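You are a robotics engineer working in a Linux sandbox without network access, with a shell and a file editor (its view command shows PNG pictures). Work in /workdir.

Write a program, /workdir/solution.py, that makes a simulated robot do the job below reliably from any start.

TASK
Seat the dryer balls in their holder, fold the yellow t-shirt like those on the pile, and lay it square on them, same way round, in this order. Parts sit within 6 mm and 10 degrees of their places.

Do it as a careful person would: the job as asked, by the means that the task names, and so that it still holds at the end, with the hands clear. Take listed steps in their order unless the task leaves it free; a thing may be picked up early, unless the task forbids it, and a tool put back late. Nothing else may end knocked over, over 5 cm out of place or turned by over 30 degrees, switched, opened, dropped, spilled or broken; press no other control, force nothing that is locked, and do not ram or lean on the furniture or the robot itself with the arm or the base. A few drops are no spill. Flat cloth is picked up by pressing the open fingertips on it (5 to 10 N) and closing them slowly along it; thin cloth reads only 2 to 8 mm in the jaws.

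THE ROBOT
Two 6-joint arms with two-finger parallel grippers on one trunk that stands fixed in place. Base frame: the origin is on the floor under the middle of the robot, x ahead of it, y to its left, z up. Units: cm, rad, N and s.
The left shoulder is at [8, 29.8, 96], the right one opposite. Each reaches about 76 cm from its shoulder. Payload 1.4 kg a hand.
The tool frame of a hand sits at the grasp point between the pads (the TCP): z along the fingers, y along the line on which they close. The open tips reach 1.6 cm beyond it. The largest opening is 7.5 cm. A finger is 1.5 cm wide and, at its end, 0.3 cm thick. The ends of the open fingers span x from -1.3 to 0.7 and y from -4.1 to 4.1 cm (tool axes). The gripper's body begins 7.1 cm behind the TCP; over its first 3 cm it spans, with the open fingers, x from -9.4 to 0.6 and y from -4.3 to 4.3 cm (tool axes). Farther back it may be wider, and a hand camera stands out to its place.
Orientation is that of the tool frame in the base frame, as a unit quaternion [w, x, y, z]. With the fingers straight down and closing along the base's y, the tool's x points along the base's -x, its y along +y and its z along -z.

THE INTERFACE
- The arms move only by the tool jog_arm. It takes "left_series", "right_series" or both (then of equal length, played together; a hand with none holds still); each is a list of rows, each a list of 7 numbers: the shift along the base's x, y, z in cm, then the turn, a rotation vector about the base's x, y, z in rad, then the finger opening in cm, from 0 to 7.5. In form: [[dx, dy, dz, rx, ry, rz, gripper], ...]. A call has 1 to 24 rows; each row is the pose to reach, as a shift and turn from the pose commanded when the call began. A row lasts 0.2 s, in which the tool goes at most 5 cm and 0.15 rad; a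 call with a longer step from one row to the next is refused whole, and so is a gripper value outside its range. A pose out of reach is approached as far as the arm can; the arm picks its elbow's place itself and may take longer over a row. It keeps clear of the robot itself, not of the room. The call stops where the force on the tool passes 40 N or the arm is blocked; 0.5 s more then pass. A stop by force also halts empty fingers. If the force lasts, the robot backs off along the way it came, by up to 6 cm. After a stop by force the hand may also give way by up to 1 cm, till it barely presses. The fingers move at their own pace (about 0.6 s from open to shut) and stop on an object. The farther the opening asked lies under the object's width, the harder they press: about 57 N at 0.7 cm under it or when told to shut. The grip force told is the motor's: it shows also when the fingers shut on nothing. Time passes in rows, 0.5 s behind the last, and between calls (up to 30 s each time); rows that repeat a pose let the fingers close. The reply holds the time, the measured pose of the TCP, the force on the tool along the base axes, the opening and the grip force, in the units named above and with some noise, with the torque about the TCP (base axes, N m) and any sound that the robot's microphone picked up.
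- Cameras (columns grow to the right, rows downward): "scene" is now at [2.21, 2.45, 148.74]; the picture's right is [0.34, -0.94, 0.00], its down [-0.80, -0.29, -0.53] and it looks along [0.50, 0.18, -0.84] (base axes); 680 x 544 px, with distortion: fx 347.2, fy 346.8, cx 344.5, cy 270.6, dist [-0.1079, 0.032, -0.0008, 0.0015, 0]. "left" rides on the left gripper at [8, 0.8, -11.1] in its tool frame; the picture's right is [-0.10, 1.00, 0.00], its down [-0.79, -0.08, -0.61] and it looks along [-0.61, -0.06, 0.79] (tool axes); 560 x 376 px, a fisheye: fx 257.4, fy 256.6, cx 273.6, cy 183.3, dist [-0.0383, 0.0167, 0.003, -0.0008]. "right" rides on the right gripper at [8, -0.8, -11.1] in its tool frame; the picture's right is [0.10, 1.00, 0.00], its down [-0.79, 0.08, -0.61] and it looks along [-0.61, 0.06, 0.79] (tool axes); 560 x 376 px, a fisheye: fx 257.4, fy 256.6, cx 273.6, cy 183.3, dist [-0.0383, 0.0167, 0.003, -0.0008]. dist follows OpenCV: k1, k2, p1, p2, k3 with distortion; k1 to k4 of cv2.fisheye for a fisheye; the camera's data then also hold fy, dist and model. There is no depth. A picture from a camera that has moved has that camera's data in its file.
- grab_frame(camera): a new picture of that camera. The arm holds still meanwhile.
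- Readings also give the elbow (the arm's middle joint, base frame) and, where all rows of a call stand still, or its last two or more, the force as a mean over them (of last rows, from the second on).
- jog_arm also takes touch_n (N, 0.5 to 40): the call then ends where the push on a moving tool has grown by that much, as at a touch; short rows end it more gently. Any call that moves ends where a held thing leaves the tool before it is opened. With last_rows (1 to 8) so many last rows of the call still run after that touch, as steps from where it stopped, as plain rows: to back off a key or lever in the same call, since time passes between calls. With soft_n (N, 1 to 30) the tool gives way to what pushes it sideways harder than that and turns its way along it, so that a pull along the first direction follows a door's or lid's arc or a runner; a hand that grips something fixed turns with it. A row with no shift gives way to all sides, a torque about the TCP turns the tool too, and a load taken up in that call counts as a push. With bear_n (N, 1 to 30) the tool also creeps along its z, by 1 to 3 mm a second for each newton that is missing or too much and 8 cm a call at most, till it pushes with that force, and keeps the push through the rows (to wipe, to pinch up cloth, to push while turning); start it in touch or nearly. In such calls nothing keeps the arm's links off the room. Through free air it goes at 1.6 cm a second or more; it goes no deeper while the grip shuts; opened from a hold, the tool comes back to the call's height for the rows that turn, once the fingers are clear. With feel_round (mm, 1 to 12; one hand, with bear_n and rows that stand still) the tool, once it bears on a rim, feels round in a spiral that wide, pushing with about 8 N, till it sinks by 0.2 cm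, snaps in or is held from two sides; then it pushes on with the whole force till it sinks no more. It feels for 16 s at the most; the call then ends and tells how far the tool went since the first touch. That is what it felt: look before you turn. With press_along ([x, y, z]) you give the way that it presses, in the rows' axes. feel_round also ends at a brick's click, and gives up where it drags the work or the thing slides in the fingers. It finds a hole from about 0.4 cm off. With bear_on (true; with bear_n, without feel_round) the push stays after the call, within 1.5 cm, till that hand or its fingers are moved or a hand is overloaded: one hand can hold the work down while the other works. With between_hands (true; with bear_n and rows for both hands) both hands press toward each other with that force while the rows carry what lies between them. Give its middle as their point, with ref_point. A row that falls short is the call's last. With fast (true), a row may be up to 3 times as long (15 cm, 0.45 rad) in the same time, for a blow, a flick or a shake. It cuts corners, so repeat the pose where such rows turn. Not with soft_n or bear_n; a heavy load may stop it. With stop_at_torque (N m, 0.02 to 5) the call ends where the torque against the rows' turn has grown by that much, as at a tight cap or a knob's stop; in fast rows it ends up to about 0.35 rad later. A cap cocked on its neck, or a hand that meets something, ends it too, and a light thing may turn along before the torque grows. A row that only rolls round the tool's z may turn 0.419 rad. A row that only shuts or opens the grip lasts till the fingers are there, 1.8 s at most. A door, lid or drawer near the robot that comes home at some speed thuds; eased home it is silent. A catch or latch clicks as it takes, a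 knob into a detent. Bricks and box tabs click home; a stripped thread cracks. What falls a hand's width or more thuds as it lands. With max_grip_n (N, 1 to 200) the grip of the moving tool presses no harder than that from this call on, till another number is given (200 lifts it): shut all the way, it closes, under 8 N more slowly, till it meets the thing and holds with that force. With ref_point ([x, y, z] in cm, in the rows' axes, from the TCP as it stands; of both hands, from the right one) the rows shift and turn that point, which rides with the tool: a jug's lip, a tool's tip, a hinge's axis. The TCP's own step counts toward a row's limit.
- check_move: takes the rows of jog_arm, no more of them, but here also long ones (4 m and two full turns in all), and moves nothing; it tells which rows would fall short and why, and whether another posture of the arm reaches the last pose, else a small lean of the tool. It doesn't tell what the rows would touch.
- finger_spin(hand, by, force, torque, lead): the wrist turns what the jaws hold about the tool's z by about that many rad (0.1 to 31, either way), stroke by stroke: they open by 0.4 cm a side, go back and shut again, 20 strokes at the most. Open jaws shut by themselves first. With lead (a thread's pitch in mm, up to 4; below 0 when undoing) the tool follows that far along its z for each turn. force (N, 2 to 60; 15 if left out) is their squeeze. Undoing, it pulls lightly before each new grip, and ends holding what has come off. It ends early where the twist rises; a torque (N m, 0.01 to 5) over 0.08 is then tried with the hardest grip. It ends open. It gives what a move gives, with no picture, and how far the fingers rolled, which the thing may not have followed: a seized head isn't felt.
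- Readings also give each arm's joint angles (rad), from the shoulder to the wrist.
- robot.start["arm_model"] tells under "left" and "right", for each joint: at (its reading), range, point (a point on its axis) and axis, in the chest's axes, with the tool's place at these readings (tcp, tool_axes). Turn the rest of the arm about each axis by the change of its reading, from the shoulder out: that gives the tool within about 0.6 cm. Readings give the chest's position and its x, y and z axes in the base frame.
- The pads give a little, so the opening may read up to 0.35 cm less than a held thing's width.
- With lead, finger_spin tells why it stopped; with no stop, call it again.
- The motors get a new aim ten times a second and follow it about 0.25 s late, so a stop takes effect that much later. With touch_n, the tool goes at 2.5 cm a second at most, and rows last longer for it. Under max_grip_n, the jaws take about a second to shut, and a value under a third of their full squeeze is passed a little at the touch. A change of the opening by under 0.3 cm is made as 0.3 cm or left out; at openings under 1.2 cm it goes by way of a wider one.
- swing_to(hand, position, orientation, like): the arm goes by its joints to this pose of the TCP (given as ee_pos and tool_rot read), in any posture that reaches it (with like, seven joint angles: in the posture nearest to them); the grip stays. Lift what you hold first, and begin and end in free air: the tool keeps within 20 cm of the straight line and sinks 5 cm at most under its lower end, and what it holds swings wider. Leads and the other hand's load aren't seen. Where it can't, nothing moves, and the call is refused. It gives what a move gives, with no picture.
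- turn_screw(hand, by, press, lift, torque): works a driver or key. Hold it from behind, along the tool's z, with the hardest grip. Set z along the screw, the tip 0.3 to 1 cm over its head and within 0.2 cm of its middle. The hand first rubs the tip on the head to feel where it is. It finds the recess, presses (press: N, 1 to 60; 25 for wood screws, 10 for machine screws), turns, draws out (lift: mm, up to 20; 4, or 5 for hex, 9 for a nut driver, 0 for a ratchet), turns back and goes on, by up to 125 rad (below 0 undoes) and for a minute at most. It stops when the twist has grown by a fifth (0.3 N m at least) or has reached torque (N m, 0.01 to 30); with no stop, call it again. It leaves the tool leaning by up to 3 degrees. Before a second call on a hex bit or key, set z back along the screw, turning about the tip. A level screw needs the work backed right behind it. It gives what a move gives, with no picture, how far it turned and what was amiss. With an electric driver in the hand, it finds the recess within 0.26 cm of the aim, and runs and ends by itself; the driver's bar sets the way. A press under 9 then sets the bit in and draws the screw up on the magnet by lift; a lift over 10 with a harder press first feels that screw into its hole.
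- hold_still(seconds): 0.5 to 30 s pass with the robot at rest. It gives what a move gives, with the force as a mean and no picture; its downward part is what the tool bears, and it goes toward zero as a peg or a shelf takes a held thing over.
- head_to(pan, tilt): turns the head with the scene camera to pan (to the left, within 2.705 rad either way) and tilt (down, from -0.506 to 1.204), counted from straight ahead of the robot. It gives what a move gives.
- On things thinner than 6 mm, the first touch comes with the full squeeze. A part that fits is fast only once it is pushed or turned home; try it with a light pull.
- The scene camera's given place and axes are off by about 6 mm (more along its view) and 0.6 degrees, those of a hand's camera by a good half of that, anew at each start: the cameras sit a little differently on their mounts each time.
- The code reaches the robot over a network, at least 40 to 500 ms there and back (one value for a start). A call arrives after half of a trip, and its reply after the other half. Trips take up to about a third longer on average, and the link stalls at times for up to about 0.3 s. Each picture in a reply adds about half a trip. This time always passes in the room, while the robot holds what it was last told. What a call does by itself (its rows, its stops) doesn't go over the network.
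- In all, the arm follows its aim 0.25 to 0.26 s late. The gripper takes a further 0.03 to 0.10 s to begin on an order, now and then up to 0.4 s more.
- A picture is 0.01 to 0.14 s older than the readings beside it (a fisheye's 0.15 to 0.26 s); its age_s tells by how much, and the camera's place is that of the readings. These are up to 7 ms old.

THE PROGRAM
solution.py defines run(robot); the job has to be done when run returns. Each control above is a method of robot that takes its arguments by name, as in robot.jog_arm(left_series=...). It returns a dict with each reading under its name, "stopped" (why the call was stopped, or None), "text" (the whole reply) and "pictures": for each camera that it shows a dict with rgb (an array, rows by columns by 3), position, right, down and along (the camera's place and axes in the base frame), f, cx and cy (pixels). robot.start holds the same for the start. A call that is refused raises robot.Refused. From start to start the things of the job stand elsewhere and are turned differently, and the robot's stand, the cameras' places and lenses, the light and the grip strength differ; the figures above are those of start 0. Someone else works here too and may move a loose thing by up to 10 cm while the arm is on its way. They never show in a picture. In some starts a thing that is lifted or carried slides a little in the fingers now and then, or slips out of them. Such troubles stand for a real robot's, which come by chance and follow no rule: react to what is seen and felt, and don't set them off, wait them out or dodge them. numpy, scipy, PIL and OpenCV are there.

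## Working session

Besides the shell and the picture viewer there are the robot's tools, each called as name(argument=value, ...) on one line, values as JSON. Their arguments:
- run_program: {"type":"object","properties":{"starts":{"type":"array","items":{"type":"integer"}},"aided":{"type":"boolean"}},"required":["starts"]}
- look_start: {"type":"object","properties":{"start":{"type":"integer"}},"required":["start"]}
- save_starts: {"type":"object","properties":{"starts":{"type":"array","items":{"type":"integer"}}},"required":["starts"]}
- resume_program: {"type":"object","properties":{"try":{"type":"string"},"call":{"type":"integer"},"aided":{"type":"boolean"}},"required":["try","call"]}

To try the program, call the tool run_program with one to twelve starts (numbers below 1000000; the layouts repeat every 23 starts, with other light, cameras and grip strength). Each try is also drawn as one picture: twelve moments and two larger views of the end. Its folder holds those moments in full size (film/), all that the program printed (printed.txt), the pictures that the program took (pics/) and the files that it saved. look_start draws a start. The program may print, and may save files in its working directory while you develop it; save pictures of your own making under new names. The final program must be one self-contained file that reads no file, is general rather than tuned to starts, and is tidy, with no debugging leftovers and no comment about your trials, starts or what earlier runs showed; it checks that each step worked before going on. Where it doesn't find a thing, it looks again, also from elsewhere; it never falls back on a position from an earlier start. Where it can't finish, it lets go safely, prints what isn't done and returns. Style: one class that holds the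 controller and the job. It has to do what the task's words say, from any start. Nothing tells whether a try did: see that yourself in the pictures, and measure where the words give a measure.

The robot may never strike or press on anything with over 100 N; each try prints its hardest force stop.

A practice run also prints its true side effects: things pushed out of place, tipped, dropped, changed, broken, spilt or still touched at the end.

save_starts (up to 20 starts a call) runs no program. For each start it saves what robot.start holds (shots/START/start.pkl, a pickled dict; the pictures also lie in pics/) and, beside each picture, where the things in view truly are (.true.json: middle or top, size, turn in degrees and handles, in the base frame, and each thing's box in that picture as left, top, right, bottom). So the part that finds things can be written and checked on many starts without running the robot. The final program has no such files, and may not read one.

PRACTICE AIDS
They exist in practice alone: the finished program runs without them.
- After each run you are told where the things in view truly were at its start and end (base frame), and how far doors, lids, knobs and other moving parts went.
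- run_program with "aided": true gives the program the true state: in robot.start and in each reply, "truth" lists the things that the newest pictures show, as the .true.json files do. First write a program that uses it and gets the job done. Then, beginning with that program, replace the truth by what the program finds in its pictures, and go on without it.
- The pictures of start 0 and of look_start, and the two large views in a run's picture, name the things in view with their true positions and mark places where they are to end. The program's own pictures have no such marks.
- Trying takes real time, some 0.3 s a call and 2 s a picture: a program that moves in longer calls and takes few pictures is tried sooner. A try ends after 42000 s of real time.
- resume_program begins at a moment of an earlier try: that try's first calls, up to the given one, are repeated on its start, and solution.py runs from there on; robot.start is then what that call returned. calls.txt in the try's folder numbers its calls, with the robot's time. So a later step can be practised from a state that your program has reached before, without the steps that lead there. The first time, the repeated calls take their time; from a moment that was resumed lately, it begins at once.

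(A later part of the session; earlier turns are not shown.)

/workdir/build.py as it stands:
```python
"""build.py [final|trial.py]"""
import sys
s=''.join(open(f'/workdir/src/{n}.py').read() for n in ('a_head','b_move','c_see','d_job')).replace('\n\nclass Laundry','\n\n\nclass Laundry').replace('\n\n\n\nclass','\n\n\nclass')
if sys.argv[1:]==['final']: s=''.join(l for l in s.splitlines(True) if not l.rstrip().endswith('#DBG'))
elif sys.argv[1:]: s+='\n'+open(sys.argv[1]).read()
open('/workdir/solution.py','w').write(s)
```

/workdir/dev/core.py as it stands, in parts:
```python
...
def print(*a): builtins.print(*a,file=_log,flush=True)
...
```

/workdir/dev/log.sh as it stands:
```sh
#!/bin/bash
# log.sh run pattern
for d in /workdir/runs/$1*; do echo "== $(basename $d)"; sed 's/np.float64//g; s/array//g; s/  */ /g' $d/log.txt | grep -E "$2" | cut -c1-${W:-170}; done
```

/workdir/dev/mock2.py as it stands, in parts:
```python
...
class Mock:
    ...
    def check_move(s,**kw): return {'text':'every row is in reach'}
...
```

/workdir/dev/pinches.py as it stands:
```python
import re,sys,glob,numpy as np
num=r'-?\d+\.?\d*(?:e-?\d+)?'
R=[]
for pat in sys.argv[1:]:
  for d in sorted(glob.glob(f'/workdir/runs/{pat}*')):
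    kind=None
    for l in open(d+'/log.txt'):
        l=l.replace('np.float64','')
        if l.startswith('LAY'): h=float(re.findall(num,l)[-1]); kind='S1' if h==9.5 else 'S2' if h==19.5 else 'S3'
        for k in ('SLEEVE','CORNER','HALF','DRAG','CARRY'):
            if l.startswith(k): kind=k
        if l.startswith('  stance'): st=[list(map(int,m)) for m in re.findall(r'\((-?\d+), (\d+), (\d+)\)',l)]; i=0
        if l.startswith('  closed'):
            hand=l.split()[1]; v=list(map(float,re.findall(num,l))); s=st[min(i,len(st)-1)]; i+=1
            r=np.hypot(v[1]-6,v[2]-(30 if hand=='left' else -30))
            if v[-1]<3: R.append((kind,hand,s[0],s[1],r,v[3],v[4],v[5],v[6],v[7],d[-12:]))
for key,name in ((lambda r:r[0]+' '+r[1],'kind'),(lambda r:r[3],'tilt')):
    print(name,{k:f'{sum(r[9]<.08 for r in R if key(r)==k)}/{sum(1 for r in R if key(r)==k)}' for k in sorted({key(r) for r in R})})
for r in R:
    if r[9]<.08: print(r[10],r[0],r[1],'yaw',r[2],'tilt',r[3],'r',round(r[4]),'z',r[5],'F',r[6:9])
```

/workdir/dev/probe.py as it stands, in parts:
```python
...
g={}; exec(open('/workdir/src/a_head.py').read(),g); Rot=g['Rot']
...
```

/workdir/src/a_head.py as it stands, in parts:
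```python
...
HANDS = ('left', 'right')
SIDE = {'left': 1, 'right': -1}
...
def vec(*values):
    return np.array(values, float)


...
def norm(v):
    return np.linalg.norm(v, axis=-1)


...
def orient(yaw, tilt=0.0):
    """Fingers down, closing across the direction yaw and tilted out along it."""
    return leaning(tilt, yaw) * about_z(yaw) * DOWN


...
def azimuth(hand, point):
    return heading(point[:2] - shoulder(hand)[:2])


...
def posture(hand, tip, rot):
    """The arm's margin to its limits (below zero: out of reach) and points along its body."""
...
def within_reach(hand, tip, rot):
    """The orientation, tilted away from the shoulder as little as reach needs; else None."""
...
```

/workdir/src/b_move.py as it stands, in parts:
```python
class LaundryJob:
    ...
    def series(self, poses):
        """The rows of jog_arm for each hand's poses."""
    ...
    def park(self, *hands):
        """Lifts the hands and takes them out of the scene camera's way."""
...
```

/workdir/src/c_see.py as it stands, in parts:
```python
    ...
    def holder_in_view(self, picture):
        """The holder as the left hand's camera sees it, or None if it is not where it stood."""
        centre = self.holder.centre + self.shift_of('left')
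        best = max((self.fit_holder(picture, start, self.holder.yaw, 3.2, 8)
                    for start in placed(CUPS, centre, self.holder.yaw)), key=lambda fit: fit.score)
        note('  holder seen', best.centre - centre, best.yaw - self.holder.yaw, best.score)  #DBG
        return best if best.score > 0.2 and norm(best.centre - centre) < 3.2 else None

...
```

View /tmp/a.png

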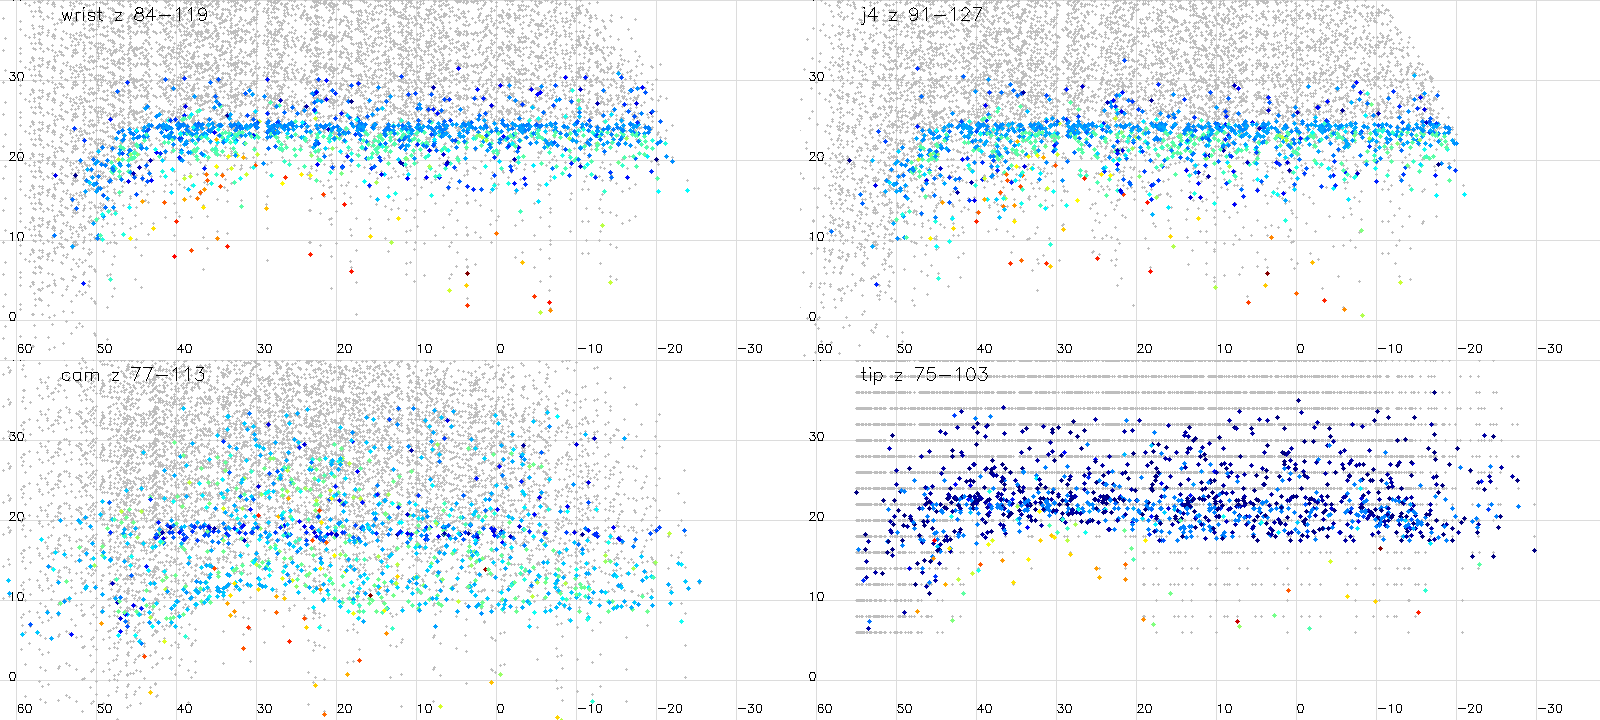

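```bash
cd /workdir; cat > /tmp/fit.py <<'E'
import sys; sys.path.insert(0,'/workdir/dev')
from probe import *
from scipy.optimize import least_squares
B=[p for p in B if g['posture']('left',*p)[1] is not None]
T=np.array([p[0] for p in B]); M=np.array([p[1].as_matrix() for p in B])
TF=np.array([p[0] for p in F]); MF=np.array([p[1].as_matrix() for p in F])
def each(v,T,M):
    box=v[:3]; S=v[3:].reshape(-1,3)
    P=T[:,None]+np.einsum('nij,kj->nki',M,np.c_[S[:,0],0*S[:,0],S[:,1]])
    P[...,1]=abs(P[...,1])
    return np.linalg.norm(np.maximum(P-box,0),axis=-1)-S[:,2]
def clear(v,T,M): return each(v,T,M).min(1)
for S in ([[0,-2,4],[9,-12,4],[-4,-14,7]],[[0,-2,4],[9,-12,4],[-4,-10,7],[-4,-18,6]]):
    v=np.r_[15,42,84,np.ravel(S)]
    r=least_squares(lambda v:clear(v,T,M),v,loss='soft_l1',f_scale=.3); v=r.x; c=clear(v,T,M)
    print(np.round(v[:3],1),np.round(v[3:].reshape(-1,3),1).tolist(),np.percentile(c,[1,5,50,90,95,97,99]).round(1),np.percentile(clear(v,TF,MF),[0,.1,1]).round(1),np.bincount(each(v,T,M).argmin(1)))
bad=c>1.2
print(np.c_[T[bad],c[bad],np.linalg.norm(T[bad,:2]-[6,30],axis=1)].round(0)[:40].tolist())
E
python3 /tmp/fit.py
```

```text
[14.3 41.  84.6] [[-2.8, -1.5, 7.7], [8.4, -13.8, 4.2], [-4.3, -8.4, 9.4]] [-2.1 -1.5 -0.   0.8  1.3  2.5  4.9] [-3.9 -2.5 -0.9] [334 233 639]
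[14.2 41.  84.4] [[-2.9, -1.5, 7.8], [8.4, -13.7, 4.3], [-4.3, -8.0, 9.5], [-3.6, -18.7, 5.9]] [-2.1 -1.5 -0.   0.8  1.2  2.4  5. ] [-3.9 -2.5 -0.9] [330 237 631   8]
[[25.0, 36.0, 82.0, 2.0, 20.0], [18.0, 49.0, 75.0, 2.0, 22.0], [13.0, 25.0, 94.0, 4.0, 9.0], [15.0, -4.0, 91.0, 2.0, 35.0], [26.0, 32.0, 82.0, 4.0, 20.0], [16.0, 28.0, 94.0, 4.0, 10.0], [17.0, 32.0, 94.0, 3.0, 12.0], [25.0, 32.0, 85.0, 2.0, 19.0], [10.0, -6.0, 93.0, 3.0, 37.0], [21.0, 24.0, 86.0, 3.0, 16.0], [22.0, 37.0, 82.0, 1.0, 17.0], [24.0, 27.0, 82.0, 5.0, 18.0], [21.0, 50.0, 75.0, 1.0, 25.0], [24.0, 38.0, 86.0, 3.0, 19.0], [20.0, 48.0, 75.0, 1.0, 23.0], [18.0, 29.0, 91.0, 1.0, 12.0], [22.0, 37.0, 82.0, 2.0, 17.0], [8.0, -15.0, 98.0, 9.0, 45.0], [16.0, -11.0, 103.0, 11.0, 42.0], [13.0, 21.0, 96.0, 5.0, 11.0], [22.0, 36.0, 82.0, 2.0, 17.0], [18.0, 30.0, 93.0, 3.0, 12.0], [14.0, 25.0, 95.0, 5.0, 9.0], [20.0, 48.0, 76.0, 1.0, 23.0], [22.0, 46.0, 77.0, 2.0, 23.0], [14.0, 39.0, 97.0, 7.0, 13.0], [22.0, 47.0, 82.0, 1.0, 23.0], [7.0, 53.0, 82.0, 1.0, 23.0], [8.0, 19.0, 96.0, 5.0, 11.0], [17.0, 38.0, 92.0, 2.0, 14.0], [23.0, 29.0, 82.0, 4.0, 17.0], [23.0, 43.0, 75.0, 2.0, 21.0], [23.0, 41.0, 82.0, 2.0, 20.0], [23.0, 43.0, 76.0, 1.0, 22.0], [18.0, 19.0, 93.0, 4.0, 16.0], [10.0, -10.0, 94.0, 4.0, 40.0], [12.0, 35.0, 93.0, 3.0, 8.0], [23.0, 33.0, 82.0, 3.0, 17.0], [17.0, 51.0, 82.0, 1.0, 24.0], [18.0, 31.0, 94.0, 4.0, 12.0]]
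```

```bash
cd /workdir; cat > dev/t3.py <<'E'
def trial(job, steps):
    import json
    job.park(*HANDS)
    rng=np.random.default_rng(int(os.getcwd().split('start')[-1])); out=open('probe.jsonl','w'); n=0
    while n<450 and time.time()-job.t0<300:
        lane=rng.uniform(-12,12); x=rng.choice([36,36,rng.uniform(36,62)]); ys=np.arange(19,1.5,-1.0); P={}; rec={}
        for h in HANDS:
            t=vec(x+rng.choice([0,rng.uniform(-4,4)]),lane,rng.choice([74.5,74.5,78]))
            az=azimuth(h,t+(0,8*SIDE[h],0))
            yaw=rng.choice([az+rng.uniform(-100,100),-SIDE[h]*rng.uniform(50,110)])
            rot=within_reach(h,t+(0,3*SIDE[h],0),orient(yaw,rng.choice([0,0,rng.uniform(0,50)])))
            if rot is None or min(posture(h,t+(0,y*SIDE[h],0),rot)[0] for y in (19,10,2))<0.02: break
            P[h]=[(vec(38,32*SIDE[h],92),orient(0,10),3.5)]+[(t+(0,y*SIDE[h],0),rot,3.5) for y in ys]
            rec[h]=[t.tolist(),rot.as_quat().tolist()]
        if len(P)<2: continue
        rec['t']=job.robot.check_move(**job.series(P))['text']
        out.write(json.dumps(rec)+'\n'); out.flush(); n+=1
    return []
E
python3 build.py dev/t3.py
```

```text
(no output)
```

run_program(starts=[2,3,4])

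```text
start 2: the program ran to its end; ended at 41 s after 433 calls; force stops 0; side effects: none; picture: runs/032_start2/film.png
truly, at the start (base frame, cm): ball holder middle [49.6, 23.3, 75.0], turned -36.0 degrees; dryer ball middle [50.0, -5.3, 76.3], turned 62.0 degrees; dryer ball middle [37.8, 4.1, 76.3], turned 170.0 degrees; dryer ball middle [41.6, -15.1, 76.3], turned 166.0 degrees; yellow t-shirt middle [57.6, -24.0, 76.4], its own corners (two of the hem, then the upper outer ends) [[56.2, -21.6, 74.2], [52.6, -16.6, 74.3], [54.8, -16.0, 74.4], [62.5, -29.3, 74.1]], the middle of its top edge [60.0, -12.3, 74.2], 26% lying open
truly, at the end (base frame, cm): ball holder middle [49.6, 23.3, 75.0], turned -36.0 degrees; dryer ball middle [50.0, -5.3, 76.3], turned 62.0 degrees; dryer ball middle [37.8, 4.1, 76.3], turned 170.0 degrees; dryer ball middle [41.6, -15.1, 76.3], turned 166.0 degrees; yellow t-shirt middle [57.6, -24.0, 76.4], its own corners (two of the hem, then the upper outer ends) [[56.2, -21.6, 74.2], [52.6, -16.6, 74.3], [54.8, -16.0, 74.4], [62.5, -29.3, 74.1]], the middle of its top edge [60.0, -12.3, 74.2], 26% lying open
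Done.

start 3: the program ran to its end; ended at 38 s after 445 calls; force stops 0; side effects: none; picture: runs/032_start3/film.png
truly, at the start (base frame, cm): ball holder middle [53.6, 25.4, 75.0], turned -124.0 degrees; dryer ball middle [59.9, 0.9, 76.3], turned -140.0 degrees; dryer ball middle [50.2, 3.8, 76.3], turned 8.0 degrees; dryer ball middle [45.0, -27.5, 76.3], turned 131.0 degrees; yellow t-shirt middle [52.9, -17.7, 76.4], its own corners (two of the hem, then the upper outer ends) [[51.9, -15.1, 74.2], [49.2, -9.5, 74.3], [51.4, -9.3, 74.4], [56.9, -23.6, 74.1]], the middle of its top edge [57.1, -6.4, 74.2], 26% lying open
truly, at the end (base frame, cm): ball holder middle [53.6, 25.4, 75.0], turned -124.0 degrees; dryer ball middle [59.9, 0.9, 76.3], turned -140.0 degrees; dryer ball middle [50.2, 3.8, 76.3], turned 8.0 degrees; dryer ball middle [45.0, -27.5, 76.3], turned 131.0 degrees; yellow t-shirt middle [52.9, -17.7, 76.4], its own corners (two of the hem, then the upper outer ends) [[51.9, -15.1, 74.2], [49.2, -9.5, 74.3], [51.4, -9.3, 74.4], [56.9, -23.6, 74.1]], the middle of its top edge [57.1, -6.4, 74.2], 26% lying open; folded red t-shirt middle [51.2, -54.6, 77.0], turned -96.0 degrees; folded teal t-shirt middle [51.6, -55.4, 75.0], turned -99.0 degrees
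Done.

start 4: the program ran to its end; ended at 51 s after 379 calls; force stops 0; side effects: none; picture: runs/032_start4/film.png
truly, at the start (base frame, cm): ball holder middle [47.6, 15.2, 75.0], turned 102.0 degrees; dryer ball middle [42.4, 30.0, 76.3], turned -83.0 degrees; dryer ball middle [28.1, -3.8, 76.3], turned 72.0 degrees; dryer ball middle [45.6, -28.6, 76.3], turned 142.0 degrees; yellow t-shirt middle [42.8, -9.7, 76.4], its own corners (two of the hem, then the upper outer ends) [[41.2, -7.5, 74.2], [37.0, -2.9, 74.3], [39.2, -2.0, 74.4], [48.3, -14.3, 74.1]], the middle of its top edge [43.8, 2.3, 74.2], 26% lying open
truly, at the end (base frame, cm): ball holder middle [47.6, 15.2, 75.0], turned 102.0 degrees; dryer ball middle [42.4, 30.0, 76.3], turned -83.0 degrees; dryer ball middle [28.1, -3.8, 76.3], turned 72.0 degrees; dryer ball middle [45.6, -28.6, 76.3], turned 142.0 degrees; yellow t-shirt middle [42.8, -9.7, 76.4], its own corners (two of the hem, then the upper outer ends) [[41.2, -7.5, 74.2], [37.0, -2.9, 74.3], [39.2, -2.0, 74.4], [48.3, -14.3, 74.1]], the middle of its top edge [43.8, 2.3, 74.2], 26% lying open; folded red t-shirt middle [49.4, -55.9, 77.0], turned -53.0 degrees; folded teal t-shirt middle [50.0, -56.5, 75.0], turned -56.0 degrees
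Done.
```

```bash
cd /workdir; cat > dev/probe2.py <<'E'
import json,glob,re,collections,numpy as np
from scipy.optimize import least_squares
g={}; exec(open('/workdir/src/a_head.py').read(),g); Rot=g['Rot']
why=collections.Counter(); B=[]; ys=np.arange(19,1.5,-1.0)
for f in glob.glob('/workdir/runs/032*/probe.jsonl'):
    for l in open(f):
        d=json.loads(l); ms=re.findall(r'\(row (\d+): ([^;]*); short by (\S+) cm',d['t'])
        if not ms: why['ok']+=1; continue
        m=min(ms,key=lambda m:int(m[0])); r=int(m[0]); why[(m[1][:35],r>2)]+=1
        if r>2 and 'other' in m[1]:
            y=ys[r-2]+0.5
            B.append([(np.array(d[h][0])+(0,s*y,0),Rot.from_quat(d[h][1])) for h,s in(('left',1),('right',-1))])
print(why,len(B)); print(d['t'])
T=np.array([[p[0] for p in b] for b in B]); M=np.array([[p[1].as_matrix() for p in b] for b in B])
A=np.array([[g['posture'](h,*p)[1][[2,3,4]] for h,p in zip(g['HANDS'],b)] for b in B])
def each(v):
    S=v[3:].reshape(-1,3); P=T[:,:,None]+np.einsum('nhij,kj->nhki',M,np.c_[S[:,0],0*S[:,0],S[:,1]])
    P=np.concatenate([P,A],2); R=np.r_[S[:,2],v[:3]]
    return np.linalg.norm(P[:,0,:,None]-P[:,1,None],axis=-1)-R[:,None]-R
for S in ([[-2.8,-1.5,5],[8.4,-13.8,3],[-4.3,-8.4,7]],[[-2.8,-1.5,5],[8.4,-13.8,3],[-4.3,-8.4,7],[-4,-14,6]]):
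    v=np.r_[4,5,5,np.ravel(S)]; f=lambda v:each(v).min((1,2))
    v=least_squares(f,v,loss='soft_l1',f_scale=.4).x
    e=each(v); n=e.shape[1]; k=e.reshape(len(e),-1).argmin(1)
    print(v[:3].round(1),v[3:].reshape(-1,3).round(1).tolist(),np.percentile(f(v),[1,5,25,50,75,95,99]).round(1),np.bincount(np.r_[k//n,k%n]))
E
python3 dev/probe2.py
```

```text
Counter({'ok': 676, ('the arm would meet the other arm', True): 559, ('joint 6 at its end (1 is at the sho', False): 16}) 559
left hand would fall short: row 15, 16, 17 (row 15: the arm would meet the other arm; short by 0.4 cm and 0.0 rad; another posture of the arm reaches the last pose)
right hand would fall short: row 16, 17 (row 16: the arm would meet the other arm; short by 1.0 cm and 0.0 rad; another posture of the arm reaches the last pose)
[ 4.   7.  -3.6] [[-9.5, 4.5, 1.4], [10.8, -15.2, -1.7], [-5.1, -19.5, 6.4]] [-2.1 -1.6 -0.6 -0.   0.7  1.5  2.6] [ 16  18 733   0 351]
[4.  5.1 4.9] [[0.3, -3.2, 3.9], [10.5, -9.4, 1.3], [-4.6, -19.7, 6.8], [-3.4, -12.3, 2.7]] [-2.1 -1.6 -0.7  0.   0.7  1.5  2.7] [  31   28 1044   15]
```

```bash
cd /workdir; cat > /tmp/fit.py <<'E'
import sys; sys.path.insert(0,'/workdir/dev')
from probe import *
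from scipy.optimize import least_squares
B=[p for p in B if g['posture']('left',*p)[1] is not None]
T=np.array([p[0] for p in B]); M=np.array([p[1].as_matrix() for p in B])
TF=np.array([p[0] for p in F]); MF=np.array([p[1].as_matrix() for p in F])
def each(v,T,M):
    box=v[:3]; S=v[5:].reshape(-1,3)
    P=T[:,None]+np.einsum('nij,kj->nki',M,np.c_[S[:,0],0*S[:,0],S[:,1]])
    P[...,1]=abs(P[...,1])
    return np.c_[np.linalg.norm(np.maximum(P-box,0),axis=-1)-S[:,2],np.linalg.norm(P[...,:2]-[v[3],30],axis=-1)-S[:,2]-v[4]]
def clear(v,T,M): return each(v,T,M).min(1)
v=np.r_[14.3,41,84.6,6,4,np.ravel([[-2.8,-1.5,7.7],[8.4,-13.8,4.2],[-4.3,-8.4,9.4]])]
for k in range(2):
    c=clear(v,T,M); print(np.round(v[:5],1),np.round(v[5:].reshape(-1,3),1).tolist(),np.percentile(c,[1,5,50,90,95,97,99]).round(1),np.percentile(clear(v,TF,MF),[0,.1,1]).round(1),np.bincount(each(v,T,M).argmin(1)))
    v=least_squares(lambda v:clear(v,T,M),v,loss='soft_l1',f_scale=.3).x
for i in np.where((c>1.2)&(abs(T[:,1]-30)<15))[0]:
    print(T[i].round(),round(c[i],1),'cam',(T[i]+M[i]@[9,0,-12]).round(),'wrist',(T[i]+M[i]@[-4.4,0,-19]).round())
E
python3 /tmp/fit.py
```

```text
[14.3 41.  84.6  6.   4. ] [[-2.8, -1.5, 7.7], [8.4, -13.8, 4.2], [-4.3, -8.4, 9.4]] [-3.1 -1.7 -0.   0.8  1.   1.1  1.8] [-7.7 -4.2 -1.3] [308 219 599   1  64  15]
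[14.3 41.  84.  10.6 -0.4] [[-2.8, -3.5, 7.9], [8.5, -13.3, 4.2], [-4.4, -8.1, 9.5]] [-2.  -1.4  0.   0.8  0.9  1.2  2.2] [-3.1 -1.8 -0.7] [325 220 595   1  42  23]
[19. 21. 88.] 1.3 cam [ 8. 18. 99.] wrist [ 17.  27. 107.]
[34. 37. 76.] 3.4 cam [28. 31. 88.] wrist [19. 44. 87.]
[25. 32. 85.] 1.5 cam [14. 41. 90.] wrist [ 14.  32. 101.]
[20. 43. 86.] 1.4 cam [21. 34. 98.] wrist [ 20.  47. 105.]
[13. 21. 96.] 1.4 cam [  3.  17. 106.] wrist [ 15.  19. 115.]
[ 8. 19. 96.] 3.0 cam [ -4.  21. 104.] wrist [  6.  18. 115.]
[17. 38. 92.] 2.0 cam [ 20.  27. 102.] wrist [ 15.  37. 112.]
[23. 43. 75.] 1.6 cam [21. 34. 87.] wrist [24. 47. 94.]
[23. 43. 76.] 1.2 cam [23. 34. 88.] wrist [23. 48. 95.]
[25. 25. 82.] 1.2 cam [13. 21. 90.] wrist [18. 32. 99.]
[24. 23. 82.] 1.3 cam [12. 18. 90.] wrist [ 18.  28. 100.]
[32. 16. 76.] 2.3 cam [25. 19. 89.] wrist [19.  6. 87.]
[23. 41. 79.] 1.3 cam [20. 32. 91.] wrist [24. 45. 98.]
[32. 40. 75.] 2.7 cam [23. 32. 84.] wrist [18. 46. 87.]
```

```bash
cd /workdir; python3 dev/pinches.py 025 030 | cut -c1-150 | head -70; for r in 025 030; do W=150 dev/log.sh $r 'LAY.* 1[23]\.|LANE'; done
```

```text
kind {'CORNER left': '4/10', 'CORNER right': '4/10', 'DRAG right': '0/4', 'HALF left': '20/24', 'HALF right': '8/24', 'S1 left': '4/20', 'S1 right': '
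tilt {0: '2/77', 10: '0/10', 20: '4/16', 28: '21/45', 36: '9/20', 43: '11/28'}
025_start232 S3 left yaw -75 tilt 28 r 57 z 74.8 F (0.2, -0.6, 3.5)
025_start232 S3 left yaw -75 tilt 28 r 57 z 74.8 F (-1.5, 0.9, 3.2)
025_start232 HALF left yaw -80 tilt 28 r 42 z 73.4 F (0.0, -0.3, -0.1)
025_start232 HALF left yaw -80 tilt 28 r 41 z 69.5 F (-0.3, -0.9, 1.0)
025_start232 HALF left yaw -80 tilt 28 r 40 z 69.8 F (-1.0, 0.0, -0.1)
025_start232 HALF right yaw 80 tilt 28 r 26 z 69.2 F (1.0, 0.0, -1.9)
025_start233 HALF left yaw -80 tilt 28 r 38 z 75.0 F (0.2, 1.0, 6.7)
025_start233 HALF right yaw 80 tilt 36 r 31 z 73.2 F (-0.7, -0.4, -0.3)
025_start240 CORNER left yaw -45 tilt 20 r 54 z 74.7 F (2.7, 0.1, 2.4)
025_start240 CORNER left yaw -45 tilt 20 r 54 z 74.7 F (-1.7, 0.0, 2.9)
025_start240 CORNER left yaw -45 tilt 20 r 55 z 74.7 F (0.1, -0.3, 4.3)
025_start240 CORNER right yaw 45 tilt 36 r 61 z 74.4 F (-2.3, -0.7, 1.3)
025_start240 CORNER right yaw 45 tilt 36 r 62 z 74.4 F (0.6, 0.2, 2.0)
025_start240 CORNER right yaw 45 tilt 36 r 63 z 74.4 F (-0.2, -0.7, 2.3)
025_start240 CORNER right yaw 45 tilt 43 r 64 z 74.4 F (-0.1, 0.2, 1.5)
025_start246 CORNER left yaw -42 tilt 36 r 61 z 74.7 F (-2.4, 0.0, 1.8)
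025_start249 HALF left yaw -80 tilt 28 r 37 z 75.0 F (-0.1, 1.4, 8.2)
025_start249 HALF right yaw 80 tilt 28 r 33 z 74.3 F (-2.5, -3.3, 11.4)
025_start249 HALF left yaw -80 tilt 28 r 37 z 75.0 F (0.4, 0.8, 5.8)
025_start249 HALF right yaw 80 tilt 28 r 33 z 74.3 F (-1.4, -3.8, 11.8)
025_start249 HALF left yaw -80 tilt 28 r 37 z 74.9 F (-0.7, 1.7, 6.6)
025_start249 HALF right yaw 80 tilt 28 r 33 z 74.3 F (-1.2, -3.1, 10.6)
030_start253 HALF left yaw -80 tilt 43 r 32 z 74.8 F (0.1, 1.5, 4.1)
030_start253 HALF left yaw -80 tilt 43 r 32 z 74.8 F (1.0, 0.6, 3.5)
030_start253 HALF left yaw -80 tilt 36 r 33 z 74.9 F (0.0, 1.4, 5.7)
030_start253 HALF left yaw -80 tilt 43 r 32 z 74.8 F (0.0, 0.6, 5.6)
030_start255 S1 left yaw -30 tilt 43 r 47 z 74.8 F (-8.0, 5.3, 13.3)
030_start255 S1 left yaw -30 tilt 43 r 49 z 74.8 F (-7.2, 3.9, 12.6)
030_start255 S1 left yaw -30 tilt 43 r 47 z 74.8 F (-7.1, 4.0, 12.8)
030_start255 S1 left yaw -30 tilt 43 r 48 z 74.8 F (-7.1, 3.6, 10.8)
030_start257 HALF left yaw -80 tilt 36 r 46 z 75.9 F (0.2, 0.9, 3.0)
030_start257 HALF left yaw -80 tilt 28 r 48 z 75.7 F (-0.4, 0.9, 4.5)
030_start257 HALF left yaw -80 tilt 28 r 48 z 75.8 F (-0.3, 1.7, 5.8)
030_start257 HALF left yaw -80 tilt 28 r 48 z 75.7 F (0.3, 1.6, 4.3)
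030_start257 HALF left yaw -80 tilt 28 r 49 z 75.7 F (0.2, 1.0, 5.8)
030_start262 S2 right yaw 45 tilt 20 r 51 z 74.0 F (1.6, 0.3, -0.1)
030_start262 HALF left yaw -110 tilt 43 r 51 z 76.1 F (0.4, 0.7, 4.8)
030_start263 S2 left yaw -45 tilt 0 r 15 z 89.4 F (-0.1, 0.1, 1.1)
030_start263 S2 right yaw 45 tilt 0 r 39 z 88.0 F (-0.8, 0.6, 0.1)
030_start269 HALF left yaw -80 tilt 28 r 35 z 74.3 F (-2.2, 2.9, 9.8)
030_start269 HALF right yaw 80 tilt 28 r 31 z 75.4 F (-0.3, -1.0, 8.7)
030_start269 HALF left yaw -80 tilt 28 r 36 z 74.4 F (-1.6, 0.7, 5.7)
030_start269 HALF right yaw 80 tilt 36 r 31 z 76.0 F (0.0, -1.2, 4.5)
030_start269 HALF left yaw -80 tilt 28 r 35 z 74.3 F (-2.8, 4.2, 13.5)
030_start269 HALF right yaw 80 tilt 36 r 32 z 76.0 F (0.4, -0.8, 7.0)
030_start273 S1 right yaw 90 tilt 43 r 32 z 74.4 F (-0.3, -0.4, 5.1)
030_start273 S1 right yaw 90 tilt 43 r 32 z 74.4 F (-1.4, -1.9, 6.2)
== 025_start232
LANE -11.0 gap 1.69 hem 65.5
LAY [([53.4, 0.4]), ([ 55. , -25.2])] 13.02
LAY [([54.2, 0.4]), ([ 54.6, -24.8])] 12.8
LAY [([55.4, 0.2]), ([ 56.4, -24.8])] 12.71
== 025_start233
LANE -4.0 gap 4.09 hem 65.9
LAY [([52.6, 4.8]), ([ 53.8, -21.6])] 13.3
== 025_start237
LANE 0.0 gap 6.65 hem 60.0
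LAY [([49. , 11.6]), ([ 49.4, -14.4])] 13.2
== 025_start240
LANE 11.0 gap 2.07 hem 60.0
LAY [([49.8, 21.6]), ([48.6, -4. ])] 13.01
== 025_start246
LANE -4.0 gap 2.42 hem 64.1
LAY [([51.6, 6.8]), ([ 54.6, -17.6])] 12.49
== 025_start249
LANE 0.0 gap 5.14 hem 65.9
LAY [([46. , 12.4]), ([38.2, -6.6])] 9.5
== 030_start253
LANE 10.0 gap -4.06 hem 69.0
LAY [([57. , 21.6]), ([56.2, -3.4])] 12.71
== 030_start254
LANE -11.0 gap 1.68 hem 64.3
== 030_start255
LANE -11.0 gap 1.84 hem 69.0
LAY [([55. , 1.6]), ([ 55.6, -24.2])] 13.1
== 030_start257
LANE -16.0 gap 2.18 hem 63.0
LAY [([48.6, 0. ]), ([ 51.6, -24.8])] 12.69
== 030_start258
LANE -4.0 gap 1.57 hem 69.0
== 030_start261
LANE -18.0 gap 1.26 hem 64.9
LAY [([53.8, -1.4]), ([ 56.4, -26.4])] 12.77
== 030_start262
LANE -9.0 gap -0.86 hem 69.1
LAY [([62.4, 8.4]), ([ 64. , -17.2])] 13.02
== 030_start263
LANE 12.0 gap 2.27 hem 63.0
== 030_start265
LANE -13.0 gap -7.19 hem 64.7
LAY [([53., 2.]), ([ 54.2, -23. ])] 12.71
== 030_start268
== 030_start269
LANE -4.0 gap 3.42 hem 65.9
LAY [([53.4, 15.4]), ([ 58.6, -10.2])] 13.26
== 030_start273
LANE -3.0 gap 5.11 hem 63.0
```

```bash
cd /workdir; for r in 025 030; do W=100 dev/log.sh $r 'holder seen' | tr '\n' ';' | sed 's/holder seen//g; s/==/\n/g'; done; echo; grep -n "yellow t-shirt" -r runs/020_start85/*.txt runs/030_start255/*.txt | head -5; ls runs/030_start255
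```

```text
 025_start232;  [-0.1 0. ] -2.4 0.8;  [ 0. -0.4] -4.0 0.86;  [ 0.5 -0.5] -3.6 0.58;
 025_start233;  [ 0.3 -0.3] -1.2 0.67;  [-0.1 -0.3] -0.8 0.74;  [-0.1 -0.5] 0.0 0.57;
 025_start237;  [ 6.6 -0.6] -1.6 0.6;  [-0.1 0.1] -1.6 0.6;  [0.3 0.1] -1.6 0.68;  [0.4 0. ] -2.8 0.52;
 025_start240;  [-0.1 0.3] 0.0 0.79;  [-0.4 0.6] 1.2 0.8;  [-0.5 0.3] 2.0 0.51;
 025_start246;  [-0.1 -0.3] 2.4 0.82;  [-0.1 0. ] 2.4 0.91;  [-0.2 0.2] 2.0 0.64;
 025_start249;  [-1.1 0.6] -4.4 0.69;  [-0.5 0. ] -5.2 0.78;  [-0.4 -0.2] -4.8 0.62;
 030_start253;  [0.4 2.5] -0.4 0.74;  [0.1 1.5] -1.6 0.79;  [-0. -6.1] 0.0 0.57;  [-0.2 0.3] -0.8 0.57;
 030_start254;  [-0.3 -0.6] -1.6 0.66;  [ 0.1 -0.2] -2.0 0.78;  [-0.1 -0.6] -2.8 0.55;
 030_start255;  [-0.4 0.3] -3.6 0.76;  [-0.1 -0.2] -3.2 0.84;  [ 0.3 -0.2] -3.6 0.54;
 030_start257;  [ 0.9 -1. ] -0.8 0.62;  [0.5 0.1] -0.8 0.78;  [0.5 0.5] 0.4 0.61;
 030_start258;  [-0.8 -0.2] -1.2 0.69;  [-6.9 -0.6] -0.8 0.58;  [-7.3 -0.6] -1.2 0.59;  [-0.7 -0.1] -1.6 0.57;  [-0.7 -0.1] -1.2 0.53;
 030_start261;  [0.4 0.1] -3.6 0.65;  [ 0.1 -0.7] -4.0 0.83;  [-0.3 -0.3] -4.4 0.52;
 030_start262;  [ 0.3 -0.4] 1.6 0.53;  [ 0.1 -0.5] 0.8 0.71;  [0.7 0.3] 3.2 0.59;
 030_start263;  [-0.4 0. ] 1.6 0.75;  [-1. 0.5] 1.6 0.82;  [-0.7 0.3] 1.2 0.53;
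 030_start265;  [ 0.5 -0.3] -4.8 0.74;  [ 0.6 -0.2] -3.6 0.78;  [ 0.8 -0.1] -3.6 0.52;
 030_start268;  [-0.5 0.2] -2.4 0.7;  [-6.2 0.6] -2.8 0.63;  [-6.6 0.7] -1.6 0.59;  [-6.6 0.7] -2.8 0.6;  [-6.2 0.6] -3.6 0.61;  [-6.7 0.7] -2.8 0.62;  [-6.4 0.7] -2.0 0.59;  [-6.4 0.6] -3.2 0.62;  [-6.6 0.8] -1.6 0.6;  [0. 0.2] -1.6 0.61;  [ 0.6 -0.1] -2.8 0.41;
 030_start269;  [ 0.4 -1. ] 2.4 0.86;  [ 0.2 -0.9] 1.6 0.88;  [ 0.1 -0.8] 2.0 0.64;
 030_start273;  [ 0. -0.8] 0.8 0.67;  [-0.1 -0.8] -0.8 0.72;  [ 0.2 -1.6] -0.8 0.56;
calls.txt
film
film.png
log.txt
pics
printed.txt
solution.py
```

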